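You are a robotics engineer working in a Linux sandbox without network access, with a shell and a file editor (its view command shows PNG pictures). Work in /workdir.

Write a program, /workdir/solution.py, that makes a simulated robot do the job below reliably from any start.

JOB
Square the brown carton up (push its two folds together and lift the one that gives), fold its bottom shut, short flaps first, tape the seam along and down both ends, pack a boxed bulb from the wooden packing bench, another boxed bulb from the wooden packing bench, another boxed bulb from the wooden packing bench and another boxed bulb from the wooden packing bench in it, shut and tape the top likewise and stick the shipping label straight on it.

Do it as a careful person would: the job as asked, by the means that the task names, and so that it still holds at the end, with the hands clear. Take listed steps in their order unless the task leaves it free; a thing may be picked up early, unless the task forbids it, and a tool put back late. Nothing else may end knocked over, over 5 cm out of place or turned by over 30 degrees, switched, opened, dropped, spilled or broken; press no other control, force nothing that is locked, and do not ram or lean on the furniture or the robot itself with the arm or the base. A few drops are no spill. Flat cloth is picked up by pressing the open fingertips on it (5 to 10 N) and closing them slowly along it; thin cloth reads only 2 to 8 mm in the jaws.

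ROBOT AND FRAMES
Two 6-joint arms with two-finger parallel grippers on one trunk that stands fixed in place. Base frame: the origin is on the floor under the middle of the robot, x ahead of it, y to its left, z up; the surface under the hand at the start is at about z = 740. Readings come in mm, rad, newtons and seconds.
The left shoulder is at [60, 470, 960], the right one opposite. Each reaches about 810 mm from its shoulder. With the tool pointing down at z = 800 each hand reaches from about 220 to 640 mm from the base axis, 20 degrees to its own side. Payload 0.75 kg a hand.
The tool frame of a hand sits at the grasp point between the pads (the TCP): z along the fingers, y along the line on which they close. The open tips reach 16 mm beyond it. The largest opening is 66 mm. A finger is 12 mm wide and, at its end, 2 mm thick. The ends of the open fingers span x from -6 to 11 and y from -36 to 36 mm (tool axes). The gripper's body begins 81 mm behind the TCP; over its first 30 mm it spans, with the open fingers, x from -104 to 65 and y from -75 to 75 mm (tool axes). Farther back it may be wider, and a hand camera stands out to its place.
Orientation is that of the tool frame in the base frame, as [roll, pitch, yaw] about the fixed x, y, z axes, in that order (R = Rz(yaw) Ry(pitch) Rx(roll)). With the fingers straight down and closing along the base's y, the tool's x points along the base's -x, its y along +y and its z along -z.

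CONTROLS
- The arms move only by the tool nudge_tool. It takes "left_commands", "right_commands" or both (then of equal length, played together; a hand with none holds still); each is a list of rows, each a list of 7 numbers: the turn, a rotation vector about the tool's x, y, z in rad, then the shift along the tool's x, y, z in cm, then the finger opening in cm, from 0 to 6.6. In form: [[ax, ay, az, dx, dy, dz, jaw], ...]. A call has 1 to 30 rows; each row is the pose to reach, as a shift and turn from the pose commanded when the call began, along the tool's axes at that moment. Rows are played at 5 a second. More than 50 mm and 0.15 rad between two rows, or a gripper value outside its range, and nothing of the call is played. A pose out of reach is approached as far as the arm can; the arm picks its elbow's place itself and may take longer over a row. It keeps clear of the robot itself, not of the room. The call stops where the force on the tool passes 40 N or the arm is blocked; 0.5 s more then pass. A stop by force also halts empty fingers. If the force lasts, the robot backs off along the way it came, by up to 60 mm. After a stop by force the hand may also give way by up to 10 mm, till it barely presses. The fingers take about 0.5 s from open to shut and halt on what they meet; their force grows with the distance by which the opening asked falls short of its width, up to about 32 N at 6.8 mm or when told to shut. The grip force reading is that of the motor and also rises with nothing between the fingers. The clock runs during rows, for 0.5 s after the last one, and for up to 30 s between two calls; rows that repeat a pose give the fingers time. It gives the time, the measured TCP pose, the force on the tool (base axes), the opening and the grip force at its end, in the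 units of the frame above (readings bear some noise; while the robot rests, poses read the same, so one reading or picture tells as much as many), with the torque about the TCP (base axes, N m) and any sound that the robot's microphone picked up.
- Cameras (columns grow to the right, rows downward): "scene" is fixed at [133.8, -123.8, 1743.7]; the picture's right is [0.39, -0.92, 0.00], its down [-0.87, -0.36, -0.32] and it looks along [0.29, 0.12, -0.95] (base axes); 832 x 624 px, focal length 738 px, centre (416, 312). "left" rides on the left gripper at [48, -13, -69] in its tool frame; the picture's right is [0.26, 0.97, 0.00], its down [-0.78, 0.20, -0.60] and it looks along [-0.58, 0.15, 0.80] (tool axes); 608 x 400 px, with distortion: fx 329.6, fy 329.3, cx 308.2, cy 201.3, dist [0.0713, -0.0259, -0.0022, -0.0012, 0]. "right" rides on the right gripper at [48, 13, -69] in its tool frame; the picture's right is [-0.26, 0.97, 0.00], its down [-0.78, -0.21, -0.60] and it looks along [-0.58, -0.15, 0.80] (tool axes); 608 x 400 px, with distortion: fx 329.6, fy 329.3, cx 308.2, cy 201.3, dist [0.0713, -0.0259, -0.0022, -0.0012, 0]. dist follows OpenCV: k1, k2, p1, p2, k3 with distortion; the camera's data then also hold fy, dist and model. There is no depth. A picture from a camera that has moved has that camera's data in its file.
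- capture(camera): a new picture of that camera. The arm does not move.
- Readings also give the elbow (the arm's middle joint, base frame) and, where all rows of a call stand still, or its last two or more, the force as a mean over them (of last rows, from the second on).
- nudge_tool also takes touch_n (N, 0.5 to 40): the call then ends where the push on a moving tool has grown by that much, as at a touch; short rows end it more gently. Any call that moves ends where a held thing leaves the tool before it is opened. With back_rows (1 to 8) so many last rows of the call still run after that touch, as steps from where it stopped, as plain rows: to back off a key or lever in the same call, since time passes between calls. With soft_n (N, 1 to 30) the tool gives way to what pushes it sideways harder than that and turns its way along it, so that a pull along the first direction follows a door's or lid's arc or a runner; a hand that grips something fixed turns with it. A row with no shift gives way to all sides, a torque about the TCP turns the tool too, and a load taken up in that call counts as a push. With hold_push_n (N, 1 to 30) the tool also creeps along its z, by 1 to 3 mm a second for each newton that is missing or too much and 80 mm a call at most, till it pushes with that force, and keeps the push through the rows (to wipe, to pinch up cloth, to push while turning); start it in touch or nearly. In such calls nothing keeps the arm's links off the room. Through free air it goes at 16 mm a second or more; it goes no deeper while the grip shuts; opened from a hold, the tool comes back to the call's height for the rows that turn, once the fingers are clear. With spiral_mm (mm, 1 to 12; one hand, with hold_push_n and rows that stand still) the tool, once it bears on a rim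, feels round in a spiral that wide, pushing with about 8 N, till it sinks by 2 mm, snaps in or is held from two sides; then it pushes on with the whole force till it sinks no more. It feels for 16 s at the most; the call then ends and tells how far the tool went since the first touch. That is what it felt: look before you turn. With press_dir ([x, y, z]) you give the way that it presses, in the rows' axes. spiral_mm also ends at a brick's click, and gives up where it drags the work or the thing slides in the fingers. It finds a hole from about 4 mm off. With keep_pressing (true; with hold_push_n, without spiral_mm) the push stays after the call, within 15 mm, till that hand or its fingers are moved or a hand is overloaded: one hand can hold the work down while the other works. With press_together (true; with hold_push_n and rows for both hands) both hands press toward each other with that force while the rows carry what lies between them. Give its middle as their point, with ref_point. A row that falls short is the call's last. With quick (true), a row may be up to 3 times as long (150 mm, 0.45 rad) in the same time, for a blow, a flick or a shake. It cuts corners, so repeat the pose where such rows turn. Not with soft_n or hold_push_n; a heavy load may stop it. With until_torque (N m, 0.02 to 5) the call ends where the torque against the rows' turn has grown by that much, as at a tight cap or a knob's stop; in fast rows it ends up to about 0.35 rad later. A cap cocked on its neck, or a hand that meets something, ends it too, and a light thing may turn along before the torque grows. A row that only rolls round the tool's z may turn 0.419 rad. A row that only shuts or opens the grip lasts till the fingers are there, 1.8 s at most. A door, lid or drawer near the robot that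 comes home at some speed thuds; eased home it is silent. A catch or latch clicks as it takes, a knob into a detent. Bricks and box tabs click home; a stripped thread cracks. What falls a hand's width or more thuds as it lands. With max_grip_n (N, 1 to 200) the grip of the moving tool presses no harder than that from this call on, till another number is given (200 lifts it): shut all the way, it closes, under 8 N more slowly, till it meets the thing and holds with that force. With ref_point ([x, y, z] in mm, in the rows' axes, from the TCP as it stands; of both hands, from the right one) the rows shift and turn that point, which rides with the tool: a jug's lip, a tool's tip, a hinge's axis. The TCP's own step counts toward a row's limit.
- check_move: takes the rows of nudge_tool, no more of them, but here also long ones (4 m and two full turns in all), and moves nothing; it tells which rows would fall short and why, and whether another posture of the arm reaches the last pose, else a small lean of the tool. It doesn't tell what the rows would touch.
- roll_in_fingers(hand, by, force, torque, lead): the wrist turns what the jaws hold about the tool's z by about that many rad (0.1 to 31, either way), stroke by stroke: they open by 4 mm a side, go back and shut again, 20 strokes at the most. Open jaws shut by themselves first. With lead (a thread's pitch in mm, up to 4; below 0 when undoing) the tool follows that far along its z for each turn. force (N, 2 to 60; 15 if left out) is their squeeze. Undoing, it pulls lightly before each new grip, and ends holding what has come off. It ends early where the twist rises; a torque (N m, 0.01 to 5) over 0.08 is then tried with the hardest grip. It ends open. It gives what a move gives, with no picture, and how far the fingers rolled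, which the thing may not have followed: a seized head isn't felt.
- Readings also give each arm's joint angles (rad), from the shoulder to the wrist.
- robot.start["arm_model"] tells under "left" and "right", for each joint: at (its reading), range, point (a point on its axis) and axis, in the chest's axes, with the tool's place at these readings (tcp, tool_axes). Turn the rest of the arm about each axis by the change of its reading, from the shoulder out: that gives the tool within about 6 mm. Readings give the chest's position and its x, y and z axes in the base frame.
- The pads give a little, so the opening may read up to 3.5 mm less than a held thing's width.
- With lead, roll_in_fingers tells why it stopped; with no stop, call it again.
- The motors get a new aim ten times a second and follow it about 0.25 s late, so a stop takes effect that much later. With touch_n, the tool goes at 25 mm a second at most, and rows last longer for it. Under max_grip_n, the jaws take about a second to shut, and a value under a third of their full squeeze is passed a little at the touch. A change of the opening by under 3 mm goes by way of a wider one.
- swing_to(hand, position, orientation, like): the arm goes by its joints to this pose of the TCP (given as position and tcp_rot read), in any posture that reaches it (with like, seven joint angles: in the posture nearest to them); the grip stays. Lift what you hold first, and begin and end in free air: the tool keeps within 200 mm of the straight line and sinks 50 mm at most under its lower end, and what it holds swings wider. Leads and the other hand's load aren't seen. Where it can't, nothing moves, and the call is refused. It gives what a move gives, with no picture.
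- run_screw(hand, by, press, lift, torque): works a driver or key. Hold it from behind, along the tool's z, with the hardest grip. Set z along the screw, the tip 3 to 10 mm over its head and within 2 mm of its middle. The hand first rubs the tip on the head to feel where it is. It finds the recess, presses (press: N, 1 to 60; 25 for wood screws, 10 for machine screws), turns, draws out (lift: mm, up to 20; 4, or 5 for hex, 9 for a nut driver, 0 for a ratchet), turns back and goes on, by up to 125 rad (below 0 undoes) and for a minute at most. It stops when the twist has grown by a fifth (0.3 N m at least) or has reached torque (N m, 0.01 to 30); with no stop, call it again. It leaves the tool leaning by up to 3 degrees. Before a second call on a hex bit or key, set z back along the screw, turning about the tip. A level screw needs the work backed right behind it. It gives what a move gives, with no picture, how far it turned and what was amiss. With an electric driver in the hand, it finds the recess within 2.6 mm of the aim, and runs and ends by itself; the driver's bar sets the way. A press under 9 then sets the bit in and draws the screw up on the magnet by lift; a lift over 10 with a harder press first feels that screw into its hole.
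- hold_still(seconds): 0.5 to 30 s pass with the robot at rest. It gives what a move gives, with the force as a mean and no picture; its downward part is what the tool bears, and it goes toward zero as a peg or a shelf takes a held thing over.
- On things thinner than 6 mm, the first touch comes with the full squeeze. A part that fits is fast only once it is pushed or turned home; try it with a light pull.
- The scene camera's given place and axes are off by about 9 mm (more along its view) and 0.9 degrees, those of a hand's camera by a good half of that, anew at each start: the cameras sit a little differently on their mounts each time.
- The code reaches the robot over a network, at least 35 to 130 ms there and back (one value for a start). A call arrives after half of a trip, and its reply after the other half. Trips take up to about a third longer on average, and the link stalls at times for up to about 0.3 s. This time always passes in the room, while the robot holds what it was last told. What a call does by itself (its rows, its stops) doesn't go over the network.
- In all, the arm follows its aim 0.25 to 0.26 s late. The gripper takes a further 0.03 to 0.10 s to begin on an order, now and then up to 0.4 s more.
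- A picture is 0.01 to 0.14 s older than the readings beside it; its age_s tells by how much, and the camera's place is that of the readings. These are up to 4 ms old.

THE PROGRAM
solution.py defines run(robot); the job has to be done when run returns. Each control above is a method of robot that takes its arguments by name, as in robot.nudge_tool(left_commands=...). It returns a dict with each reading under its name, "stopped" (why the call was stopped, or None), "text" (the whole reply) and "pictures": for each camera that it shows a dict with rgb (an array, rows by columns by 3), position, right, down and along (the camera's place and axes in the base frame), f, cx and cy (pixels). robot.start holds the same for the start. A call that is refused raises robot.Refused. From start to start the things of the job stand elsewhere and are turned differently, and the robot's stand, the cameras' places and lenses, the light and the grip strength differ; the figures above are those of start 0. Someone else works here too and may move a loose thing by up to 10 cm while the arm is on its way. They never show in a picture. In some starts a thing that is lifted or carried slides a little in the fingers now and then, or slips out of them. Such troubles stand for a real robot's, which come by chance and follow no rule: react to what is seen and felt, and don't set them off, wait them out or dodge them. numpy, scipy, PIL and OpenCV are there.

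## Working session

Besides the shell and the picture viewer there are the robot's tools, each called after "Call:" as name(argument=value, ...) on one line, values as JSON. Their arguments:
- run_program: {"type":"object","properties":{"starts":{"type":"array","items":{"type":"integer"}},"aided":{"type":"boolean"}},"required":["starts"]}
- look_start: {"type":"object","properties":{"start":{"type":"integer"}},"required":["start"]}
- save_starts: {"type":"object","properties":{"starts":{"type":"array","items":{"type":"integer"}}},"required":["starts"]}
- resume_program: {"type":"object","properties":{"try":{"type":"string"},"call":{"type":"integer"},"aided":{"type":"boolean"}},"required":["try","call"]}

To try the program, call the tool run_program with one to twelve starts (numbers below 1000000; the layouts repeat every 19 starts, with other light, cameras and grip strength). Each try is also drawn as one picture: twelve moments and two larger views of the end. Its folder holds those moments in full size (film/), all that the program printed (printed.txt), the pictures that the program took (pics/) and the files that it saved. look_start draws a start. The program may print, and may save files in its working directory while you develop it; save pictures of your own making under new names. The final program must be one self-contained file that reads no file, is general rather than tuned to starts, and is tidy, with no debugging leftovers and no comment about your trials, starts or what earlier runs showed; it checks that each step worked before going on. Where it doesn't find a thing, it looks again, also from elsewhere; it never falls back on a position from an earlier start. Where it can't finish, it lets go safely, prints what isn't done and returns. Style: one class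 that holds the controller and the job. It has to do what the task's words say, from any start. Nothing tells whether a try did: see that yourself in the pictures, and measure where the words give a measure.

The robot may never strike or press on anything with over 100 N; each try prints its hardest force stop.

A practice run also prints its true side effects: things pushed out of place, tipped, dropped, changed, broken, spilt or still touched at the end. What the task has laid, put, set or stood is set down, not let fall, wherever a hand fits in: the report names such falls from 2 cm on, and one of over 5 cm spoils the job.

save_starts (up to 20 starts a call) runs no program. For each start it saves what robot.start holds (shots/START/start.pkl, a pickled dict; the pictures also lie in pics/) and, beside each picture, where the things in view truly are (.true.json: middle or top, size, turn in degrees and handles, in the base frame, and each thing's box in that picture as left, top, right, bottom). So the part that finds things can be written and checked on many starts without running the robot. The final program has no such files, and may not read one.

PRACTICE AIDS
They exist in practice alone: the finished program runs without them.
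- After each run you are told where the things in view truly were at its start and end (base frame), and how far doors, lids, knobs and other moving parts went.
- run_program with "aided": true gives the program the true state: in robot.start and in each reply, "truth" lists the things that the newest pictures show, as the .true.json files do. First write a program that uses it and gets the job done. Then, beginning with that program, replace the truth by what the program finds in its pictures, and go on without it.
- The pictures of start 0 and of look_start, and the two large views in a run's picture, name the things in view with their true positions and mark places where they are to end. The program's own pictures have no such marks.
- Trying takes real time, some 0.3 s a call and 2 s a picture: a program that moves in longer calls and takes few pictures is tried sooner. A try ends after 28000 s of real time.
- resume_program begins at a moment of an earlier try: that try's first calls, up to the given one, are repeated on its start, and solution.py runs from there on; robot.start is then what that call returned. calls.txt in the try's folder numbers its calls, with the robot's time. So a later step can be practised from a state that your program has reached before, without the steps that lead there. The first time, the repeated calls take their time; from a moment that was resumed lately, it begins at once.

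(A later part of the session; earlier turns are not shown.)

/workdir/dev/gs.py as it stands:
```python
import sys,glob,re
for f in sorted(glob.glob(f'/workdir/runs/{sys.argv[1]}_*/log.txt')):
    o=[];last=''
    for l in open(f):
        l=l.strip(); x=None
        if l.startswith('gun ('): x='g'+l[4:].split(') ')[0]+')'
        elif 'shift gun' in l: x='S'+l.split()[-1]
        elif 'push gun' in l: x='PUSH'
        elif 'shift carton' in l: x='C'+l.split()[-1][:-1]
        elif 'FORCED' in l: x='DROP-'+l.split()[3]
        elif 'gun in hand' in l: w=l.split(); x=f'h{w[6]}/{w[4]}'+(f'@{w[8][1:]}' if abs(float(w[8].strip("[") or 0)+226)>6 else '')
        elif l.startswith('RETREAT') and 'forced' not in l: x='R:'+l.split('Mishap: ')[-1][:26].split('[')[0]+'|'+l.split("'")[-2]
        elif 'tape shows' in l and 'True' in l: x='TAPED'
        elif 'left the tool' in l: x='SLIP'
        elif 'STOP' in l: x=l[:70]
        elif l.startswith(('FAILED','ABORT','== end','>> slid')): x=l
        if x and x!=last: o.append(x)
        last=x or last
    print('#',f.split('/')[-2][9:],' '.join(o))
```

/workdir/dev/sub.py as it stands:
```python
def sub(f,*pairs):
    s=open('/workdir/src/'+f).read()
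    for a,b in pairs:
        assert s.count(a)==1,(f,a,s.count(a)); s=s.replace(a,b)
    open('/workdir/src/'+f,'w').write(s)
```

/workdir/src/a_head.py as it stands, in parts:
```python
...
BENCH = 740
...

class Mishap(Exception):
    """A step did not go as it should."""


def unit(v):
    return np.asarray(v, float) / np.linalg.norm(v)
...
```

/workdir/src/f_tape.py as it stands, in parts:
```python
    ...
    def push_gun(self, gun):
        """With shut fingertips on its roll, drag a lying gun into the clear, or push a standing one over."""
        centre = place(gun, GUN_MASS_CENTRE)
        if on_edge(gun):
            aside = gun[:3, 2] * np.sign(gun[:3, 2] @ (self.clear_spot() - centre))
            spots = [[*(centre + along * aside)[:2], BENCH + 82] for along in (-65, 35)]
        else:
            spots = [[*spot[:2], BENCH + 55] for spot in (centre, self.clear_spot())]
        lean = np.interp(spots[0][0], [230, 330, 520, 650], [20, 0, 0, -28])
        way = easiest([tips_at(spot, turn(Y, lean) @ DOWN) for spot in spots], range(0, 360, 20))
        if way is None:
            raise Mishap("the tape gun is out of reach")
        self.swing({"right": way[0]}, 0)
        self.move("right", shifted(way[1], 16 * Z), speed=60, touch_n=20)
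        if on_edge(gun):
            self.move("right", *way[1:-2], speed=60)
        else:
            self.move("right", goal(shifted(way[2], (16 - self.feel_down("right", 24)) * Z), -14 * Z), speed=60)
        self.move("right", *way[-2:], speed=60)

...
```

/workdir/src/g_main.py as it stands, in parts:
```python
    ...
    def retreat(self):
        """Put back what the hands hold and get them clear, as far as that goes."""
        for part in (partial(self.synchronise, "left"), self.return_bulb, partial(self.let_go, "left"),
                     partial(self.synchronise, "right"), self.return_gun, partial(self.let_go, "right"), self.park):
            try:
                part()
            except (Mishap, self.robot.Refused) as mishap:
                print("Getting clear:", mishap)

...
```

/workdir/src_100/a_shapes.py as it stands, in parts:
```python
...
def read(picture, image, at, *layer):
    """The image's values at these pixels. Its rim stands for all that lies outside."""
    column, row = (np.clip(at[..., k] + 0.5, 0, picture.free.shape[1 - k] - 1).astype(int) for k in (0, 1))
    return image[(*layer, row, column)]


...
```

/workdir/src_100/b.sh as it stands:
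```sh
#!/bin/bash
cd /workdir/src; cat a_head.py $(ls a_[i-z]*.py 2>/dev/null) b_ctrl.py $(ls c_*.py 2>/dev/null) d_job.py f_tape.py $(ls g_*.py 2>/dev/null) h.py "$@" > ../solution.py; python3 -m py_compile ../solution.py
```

```bash
cd /workdir/src; python3 - <<'E'
exec(open('/workdir/dev/sub.py').read())
sub('f_tape.py',("spots = [[*(centre + along * aside)[:2], BENCH + 82] for along in (-65, 35)]","spots = [[*(centre + along * aside)[:2], BENCH + up] for along, up in ((-65, 55), (40, 105))]"))
sub('a_head.py',('''class Mishap(Exception):
    """A step did not go as it should."""


''',''))
sub('g_main.py',('''            except (Mishap, self.robot.Refused) as mishap:
                print(f"Trying''','''            except (Mishap, ValueError, self.robot.Refused) as mishap:
                print(f"Trying'''))
sub('../dev/gs.py',("l.split('Mishap: ')","l.split('Error: ')"))
E
sed -i 's/Mishap/RuntimeError/g' *.py
cat > final.sh <<'E'
#!/bin/bash
cd /workdir/src; cat a_head.py a_shapes.py b_ctrl.py c_see.py d_job.py f_tape.py g_label.py g_main.py z_run.py > ../solution.py; python3 -m py_compile ../solution.py
E
chmod +x final.sh; ./b.sh t1.py; K=5 H=70 G=484,-548,-5 timeout 500 python3 ../dev/mock.py 10 2>&1 | grep -E "UNREACH|RETREAT|!|Error|Trace|done" | head -20; K=10 H=64 G=429,-551,4 timeout 500 python3 ../dev/mock.py 10 2>&1 | grep -E "UNREACH|RETREAT|carton -?[0-9]|Error|Trace|done" | head; cat a_shapes.py | sed -n '1,68p;102,250p'
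```

```text
  ! take_gun:1468 gun low 15
  ! settle_gun:1487 left joints [ 0.86  0.23  0.4   0.25  0.79 -0.81] [1.15 0.93 1.34 0.73 1.22 0.82]
  ! hold_flaps:1542 left joints [ 1.16  0.76  0.41 -0.47  0.8   0.58] [1.28 0.92 0.54 0.66 1.04 0.81]
  ! put_gun_back:1642 gun low 1
  ! put_gun_back:1643 gun low 1
  ! spread_flaps:1348 hands 29
  ! take_gun:1468 gun low 15
  ! settle_gun:1487 left joints [ 0.88  0.28  0.4   0.16  0.79 -0.76] [1.15 0.93 1.26 0.73 1.35 0.82]
  ! hold_flaps:1542 left joints [ 1.16  0.7   0.44 -0.6   0.77  0.79] [1.28 0.92 0.91 0.65 0.79 0.82]
  ! put_gun_back:1642 gun low 1
  ! put_gun_back:1643 gun low 1
  ! take_label:1683 left feeder 3
  ! take_label:1684 left feeder -6
  ! press:1701 hands 23
  ! press_down:654 hands 28
  ! press_down:656 hands 33
mock done 428 calls 1140 s
mock done 422 calls 1133 s
# ---------------------------------------------------------------------- what the things look like
# A shape is a list of parallelograms, whose sides show as edges and which hide what lies behind
# them, and a list of spots, each a point and the colour that it has.

def sheet(x0, x1, y0, y1, z=0):
    return np.array([[x0, y0, z], [x1, y0, z], [x1, y1, z], [x0, y1, z]], float)


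def lines(*points):
    return [np.array([a, b, b, a], float) for a, b in zip(points, points[1:])]


def circle(x, y, z, radius):
    return lines(*[[x + radius * cos(a), y + radius * sin(a), z] for a in range(0, 361, 20 if radius > 20 else 45)])


def block(half, middle=(0, 0, 0)):
    return [np.roll(sheet(-1, 1, -1, 1, side), axis, 1) * half + middle for axis in range(3) for side in (-1, 1)]


def spots(colour, xs, ys, z):
    return [(x, y, z, colour) for x in xs for y in ys]


def bench_shape():
    return lines([0, -800, 0], [0, 0, 0], [400, 0, 0]), spots(BROWN, (10, 20), range(-300, 0, 29), 0)


def blank_shape():
    half = (lines([0, 200.5, 5], [55, 200.5, 5]) + lines([57, 197, 7], [132, 197, 7])
            + lines([132.5, 195, 9], [132.5, 43, 11], [57, 43, 11.5])
            + lines([57, 37, 12.5], [136.5, 37, 12.5], [136.5, -197, 12], [57, -197, 12])
            + lines([55, -201.5, 10], [0, -201.5, 10]))
    return half + [quad * [-1, 1, 1] for quad in half], spots(BROWN, (-125, -60, 60, 125), range(-185, 186, 74), 10)


def carton_shape(shear, bottom, *top):
    """The walls and flaps. top tells how far the near, far, right and left flaps are folded in."""
    quads = []
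    for (axis, side), folded in zip(product((0, 1), (-1, 1)), top):
        out, along = side * np.eye(3)[axis], np.eye(3)[1 - axis]
        middle, crease = out * (HALF[axis] + CARD / 2), HALF[2] - 4 * axis
        quads.append(middle + sheet(-1, 1, -1, 1) @ [along * (HALF[1 - axis] + 1), Z * crease, out])
        for up, angle in ((Z, folded), (-Z, bottom)):
            reach = FLAP * (up * cos(angle) - out * sin(angle))
            hinge = middle + up * (crease + CARD / 2 * sin(angle)) - out * CARD / 2 * sin(angle)
            quads.append(hinge + sheet(-1, 1, 0, 1) @ [along * (HALF[1 - axis] - 3), reach, out])
    return np.array(quads) @ [[cos(shear), sin(shear), 0], Y, Z], []


def seam_shape():
    return lines([-70, -119, TOP], [70, -119, TOP]) + lines([0, -119, TOP], [0, 40, TOP]), []


def bulb_shape():
    around = spots(BROWN, (-52, 52), (-16, 0, 16), -24) + spots(BROWN, range(-36, 37, 24), (-31, 31), -24)
    return block(BULB - 0.3), around + spots(WHITE, range(-18, 19, 9), range(-20, 21, 10), 24)


def standing_bulb_shape():
    around = [(44, y, z, BROWN) for y, z in product((-31, -10, 10, 31), repeat=2) if 31 in (abs(y), abs(z))]
    return block(BULB - 0.3), around + [(-44, y, z, WHITE) for y, z in product(range(-18, 19, 9), repeat=2)]


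def label_shape(ground=DARK):
    around = spots(ground, range(-25, 66, 15), (-48, 48), -2) + spots(ground, (67,), (-30, -10, 10, 30), -2)
    return [sheet(-57, 57, -38, 38)], around + spots(WHITE, range(-50, 51, 20), (-33, -11, 11, 33), 0)



def thing(shape, T, spread=FLAT, more=()):
    """A shape at about this pose. spread tells how far off that may be, and its further measures."""
    return SimpleNamespace(shape=shape, guess=T, more=np.array(more, float), spread=np.array(spread, float),
                           change=np.zeros(len(spread)))


def on_end(bulb):
    return bulb[2, 0] < -0.5


def bulb_thing(T, spread=FLAT):
    return thing(standing_bulb_shape if on_end(T) else bulb_shape, T, spread)


def pose_of(thing, change=None):
    change = thing.change if change is None else change
    return pose(thing.guess[:3, 3] + change[:3], from_rotvec(change[3:6]) @ thing.guess[:3, :3])


def outline(thing, change=None):
    """A thing's parallelograms and spots in the base frame."""
    change = thing.change if change is None else change
    quads, colours = thing.shape(*thing.more + change[6:])
    T, colours = pose_of(thing, change), np.reshape(colours, (-1, 4))
    return place(T, quads), np.c_[place(T, colours[:, :3]), colours[:, 3]]


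def edge_samples(quads, spacing):
    """Points along all sides, each as the numbers of two corners and its share of the way between."""
    corners = quads.reshape(-1, 3)
    first = np.arange(len(corners))
    second = first - first % 4 + (first + 1) % 4
    once = np.unique(np.round(corners[first] + corners[second], 1), axis=0, return_index=True)[1]
    counts = np.round(np.linalg.norm(corners[first] - corners[second], axis=1)[once] / spacing + 0.3).astype(int)
    shares = np.concatenate([(np.arange(count) + 0.5) / max(count, 1) for count in counts])
    return np.repeat(first[once], counts), np.repeat(second[once], counts), shares[:, None]


def unhidden(points, eye, quads):
    """Which points have none of the parallelograms between themselves and the eye."""
    sides = quads[:, [1, 3]] - quads[:, :1]
    normals = np.cross(sides[:, 0], sides[:, 1])
    solid = np.linalg.norm(normals, axis=1) > 1
    sides, origins, normals = sides[solid], quads[solid, 0], normals[solid]
    normals /= np.linalg.norm(normals, axis=1)[:, None]
    height, eye_height = ((points[:, None] - origins) * normals).sum(2), ((eye - origins) * normals).sum(1)
    share = height / (height - eye_height + 1e-9)
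    hits = points[:, None] + share[..., None] * (eye - points)[:, None] - origins
    inside = (np.abs(np.einsum("pqi,qij->pqj", hits, np.linalg.pinv(sides)) - 0.5) < 0.5).all(2)
    return ~(inside & (height * np.sign(eye_height) < -1.5)).any(1)


# ---------------------------------------------------------------------- pictures

def given_pose(data):
    return pose(data["position"], aim(data["along"], np.array(data["right"])))


def develop(picture):
    """Work out where a picture has edges of each direction, and each colour."""
    tone = cv2.GaussianBlur(picture.rgb.astype(np.float32), (0, 0), 0.9)
    across, down = (cv2.Sobel(tone, cv2.CV_32F, k, 1 - k) / 8 / (tone + 30) for k in (1, 0))
    layers = []
    for angle in np.arange(DIRECTIONS) * 180 / DIRECTIONS:
        c, s = np.float32(cos(angle)), np.float32(sin(angle))
        edge = np.linalg.norm(across * c + down * s, axis=2) - 1.5 * np.linalg.norm(down * c - across * s, axis=2)
        edge = cv2.dilate(np.clip(edge / CLEAR_EDGE, 0, 1) * picture.free, np.ones((3, 3)))
        layers.append(cv2.GaussianBlur(edge, (0, 0), 1.2) - cv2.blur(edge, (21, 21)))
    red, green, blue = np.moveaxis(tone + 1, 2, 0)
    light = np.percentile(red[picture.free], 75)
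    colours = ((blue > 0.66 * red) & (red > 0.75 * light),
               (blue < 0.66 * red) & (green > 0.6 * red) & (red > 40),
               (green < 0.62 * red) & (blue > 0.7 * green) & (red > 60),
               (red < 0.55 * light) & (blue > 0.9 * red))
    layers += [cv2.blur(colour.astype(np.float32), (3, 3)) - 0.5 for colour in colours]
    picture.tone, picture.layers = tone, (np.array(layers) * picture.free * 100).astype(np.int8)
    return picture


def pixels(picture, points):
    """Where points, given in the camera's frame, appear in the picture."""
    return points[..., :2] / np.maximum(points[..., 2:], 1) * picture.focus + picture.centre


def read(picture, image, at, *layer):
    """The image's values at these pixels. Its rim stands for all that lies outside."""
    column, row = (np.clip(at[..., k] + 0.5, 0, picture.free.shape[1 - k] - 1).astype(int) for k in (0, 1))
    return image[(*layer, row, column)]


def in_view(picture, quads, blinds, spacing):
    """The points along the edges, whether the picture can show them, and the way across each edge."""
    first, second, share = edge_samples(quads, spacing)
    corners = quads.reshape(-1, 3)
    points = corners[first] * (1 - share) + corners[second] * share
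    seen = place(inverse(picture.pose), [points, points + 0.01 * (corners[second] - corners[first])])
    along = np.diff(pixels(picture, seen), axis=0)[0] + 1e-9
    across = along[:, ::-1] * [1, -1] / np.linalg.norm(along, axis=1)[:, None]
    shown = unhidden(points, picture.pose[:3, 3], blinds) & (seen[0, :, 2] > 40)
    return (first[shown], second[shown], share[shown]), points[shown], across[shown]


def agreement(picture, outlines, moves):
    """How well the picture shows the outlines after each of these moves, and of how many points."""
    quads, colours = (np.vstack(part) for part in zip(*outlines))
    _, points, across = in_view(picture, quads, quads, 12)
    colours = colours[unhidden(colours[:, :3], picture.pose[:3, 3], quads)]
    direction = np.round(np.arctan2(across[:, 1], across[:, 0]) / np.pi * DIRECTIONS) % DIRECTIONS
    layer = np.r_[direction, colours[:, 3]].astype(int)
    points = np.vstack([np.r_[points, colours[:, :3]].T, np.ones(len(layer))]).astype(np.float32)
    views = (inverse(picture.pose) @ moves)[:, :3].astype(np.float32)
    return np.concatenate([read(picture, picture.layers, pixels(picture, (some @ points).transpose(0, 2, 1)), layer).sum(1)
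                           for some in np.array_split(views, len(views) // 500 + 1)]) / 100


def squares(rows, misses, weights):
    """These rows' part in the normal equations of a weighted least-squares fit."""
    return (rows.T * weights ** 2) @ np.c_[rows, misses]


def colour_share(picture, item):
    """What share of a thing's spots has the right colour in the picture."""
    quads, colours = outline(item)
    colours = colours[unhidden(colours[:, :3], picture.pose[:3, 3], quads)]
    at = pixels(picture, place(inverse(picture.pose), colours[:, :3]))
    matches = read(picture, picture.layers, at, colours[:, 3].astype(int)) > 0
    return matches.sum() / max(read(picture, picture.free, at).sum(), 1)


def nearest_edges(picture, at, across, width):
    """For each pixel, how far across the likeliest edge lies, and how clear it is (0 to 1)."""
    steps = np.arange(-width - 2, width + 3)
    strip = steps[:, None, None] * across[:, None, None] + [[-2], [0], [2]] * (across[:, ::-1] * [1, -1])[:, None, None]
    grid = (at[:, None, None] + strip).reshape(len(at), -1, 2).astype(np.float32)
    profile = cv2.remap(picture.tone, grid, None, cv2.INTER_LINEAR).reshape(len(at), -1, 3, 3).mean(2)
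    slope = np.linalg.norm((profile[:, 2:] - profile[:, :-2]) / (profile.mean(1, keepdims=True) + 30), axis=2) / 2
    before, here, after = slope[:, :-2], slope[:, 1:-1], slope[:, 2:]
    clear = np.clip(here / CLEAR_EDGE - 0.2, 0, 1) * (here >= before) * (here > after)
    clear *= read(picture, picture.free, grid[:, 7:-6:3])
    best = np.arange(len(at)), np.argmax(clear * here ** 0.3 * np.exp(-(steps[2:-2] / width) ** 2), axis=1)
    peak = steps[2:-2] + np.clip((after - before) / (2 * (2 * here - before - after) + 1e-9), -0.5, 0.5)
    return peak[best], clear[best]
```

```bash
cd /workdir/src; cat final.sh; ls -la; wc -l *.py
```

```text
#!/bin/bash
cd /workdir/src; cat a_head.py a_shapes.py b_ctrl.py c_see.py d_job.py f_tape.py g_label.py g_main.py z_run.py > ../solution.py; python3 -m py_compile ../solution.py
total 168
drwxr-xr-x  2 agent agent  4096 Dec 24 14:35 .
drwxr-xr-x 17 agent agent  4096 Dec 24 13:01 ..
-rw-r--r--  1 agent agent  9906 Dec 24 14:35 a_head.py
-rw-r--r--  1 agent agent 12118 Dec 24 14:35 a_shapes.py
-rwxr-xr-x  1 agent agent   217 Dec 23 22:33 b.sh
-rw-r--r--  1 agent agent  8408 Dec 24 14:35 b_ctrl.py
-rw-r--r--  1 agent agent 21826 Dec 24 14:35 c_see.py
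-rw-r--r--  1 agent agent 18076 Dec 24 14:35 d_job.py
-rw-r--r--  1 agent agent 16478 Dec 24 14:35 f_tape.py
-rwxr-xr-x  1 agent agent   178 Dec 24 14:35 final.sh
-rw-r--r--  1 agent agent  2964 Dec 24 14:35 g_label.py
-rw-r--r--  1 agent agent  6412 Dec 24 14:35 g_main.py
-rw-r--r--  1 agent agent 15249 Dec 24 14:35 h.py
-rw-r--r--  1 agent agent    37 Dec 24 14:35 t1.py
-rw-r--r--  1 agent agent  1331 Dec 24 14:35 t2.py
-rw-r--r--  1 agent agent   451 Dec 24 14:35 t3.py
-rw-r--r--  1 agent agent  1121 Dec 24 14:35 t4.py
-rw-r--r--  1 agent agent   904 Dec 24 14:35 t5.py
-rw-r--r--  1 agent agent    42 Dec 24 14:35 z_run.py
   268 a_head.py
   247 a_shapes.py
   161 b_ctrl.py
   341 c_see.py
   337 d_job.py
   311 f_tape.py
    55 g_label.py
   136 g_main.py
   214 h.py
     1 t1.py
    21 t2.py
     9 t3.py
    18 t4.py
    16 t5.py
     4 z_run.py
  2139 total
```

```bash
cd /workdir/src; ./final.sh; wc ../solution.py; grep -n "^class\|^def \|open(\|import " ../solution.py | head -60; cp ../solution.py /workdir/sol_final_104.py; rm -rf /workdir/src_104; cp -r /workdir/src /workdir/src_104
```

```text
 1860 12019 96230 ../solution.py
6:from copy import copy
7:from functools import partial
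8:from itertools import product
9:from types import SimpleNamespace
11:import cv2
12:import numpy as np
13:from scipy.spatial.transform import Rotation
86:def unit(v):
90:def sin(degrees):
94:def cos(degrees):
98:def from_rotvec(v):
102:def to_rotvec(R):
106:def turn(axis, degrees):
110:def aim(z, x):
117:def pose(p=(0, 0, 0), R=np.eye(3)):
126:def flat(x, y, z, yaw):
130:def yaw_of(T):
134:def bearing(point):
139:def wrap(angle, period=360):
143:def inverse(T):
147:def place(T, points):
151:def shifted(T, by):
155:def apart(A, B):
160:def gap_between(A, B):
166:def blend(A, B, t):
171:def tips_at(point, R):
176:def goal(T, force=(0, 0, 0), jaw=None, point=None):
182:def forward(hand, q):
195:def solve(hand, T, margin=0.0):
213:def camera_on(hand):
219:def viewpoint(hand, eye, target):
229:def hand_outline(jaw):
237:def clearance(points, boxes):
243:def easiest(way, twists):
257:def bulb_grasp(lean, back):
262:def gun_grasp(hang, along=0, below=0):
273:def sheet(x0, x1, y0, y1, z=0):
277:def lines(*points):
281:def circle(x, y, z, radius):
285:def block(half, middle=(0, 0, 0)):
289:def spots(colour, xs, ys, z):
293:def bench_shape():
297:def blank_shape():
305:def carton_shape(shear, bottom, *top):
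319:def seam_shape():
323:def bulb_shape():
328:def standing_bulb_shape():
333:def label_shape(ground=DARK):
338:def gun_shape():
344:def overturned_gun_shape():
349:def standing_gun_shape():
355:def on_edge(gun):
359:def gun_thing(T, spread=FLAT):
365:def held_gun_shape(*grasp):
372:def thing(shape, T, spread=FLAT, more=()):
378:def on_end(bulb):
382:def bulb_thing(T, spread=FLAT):
386:def pose_of(thing, change=None):
391:def outline(thing, change=None):
399:def edge_samples(quads, spacing):
```

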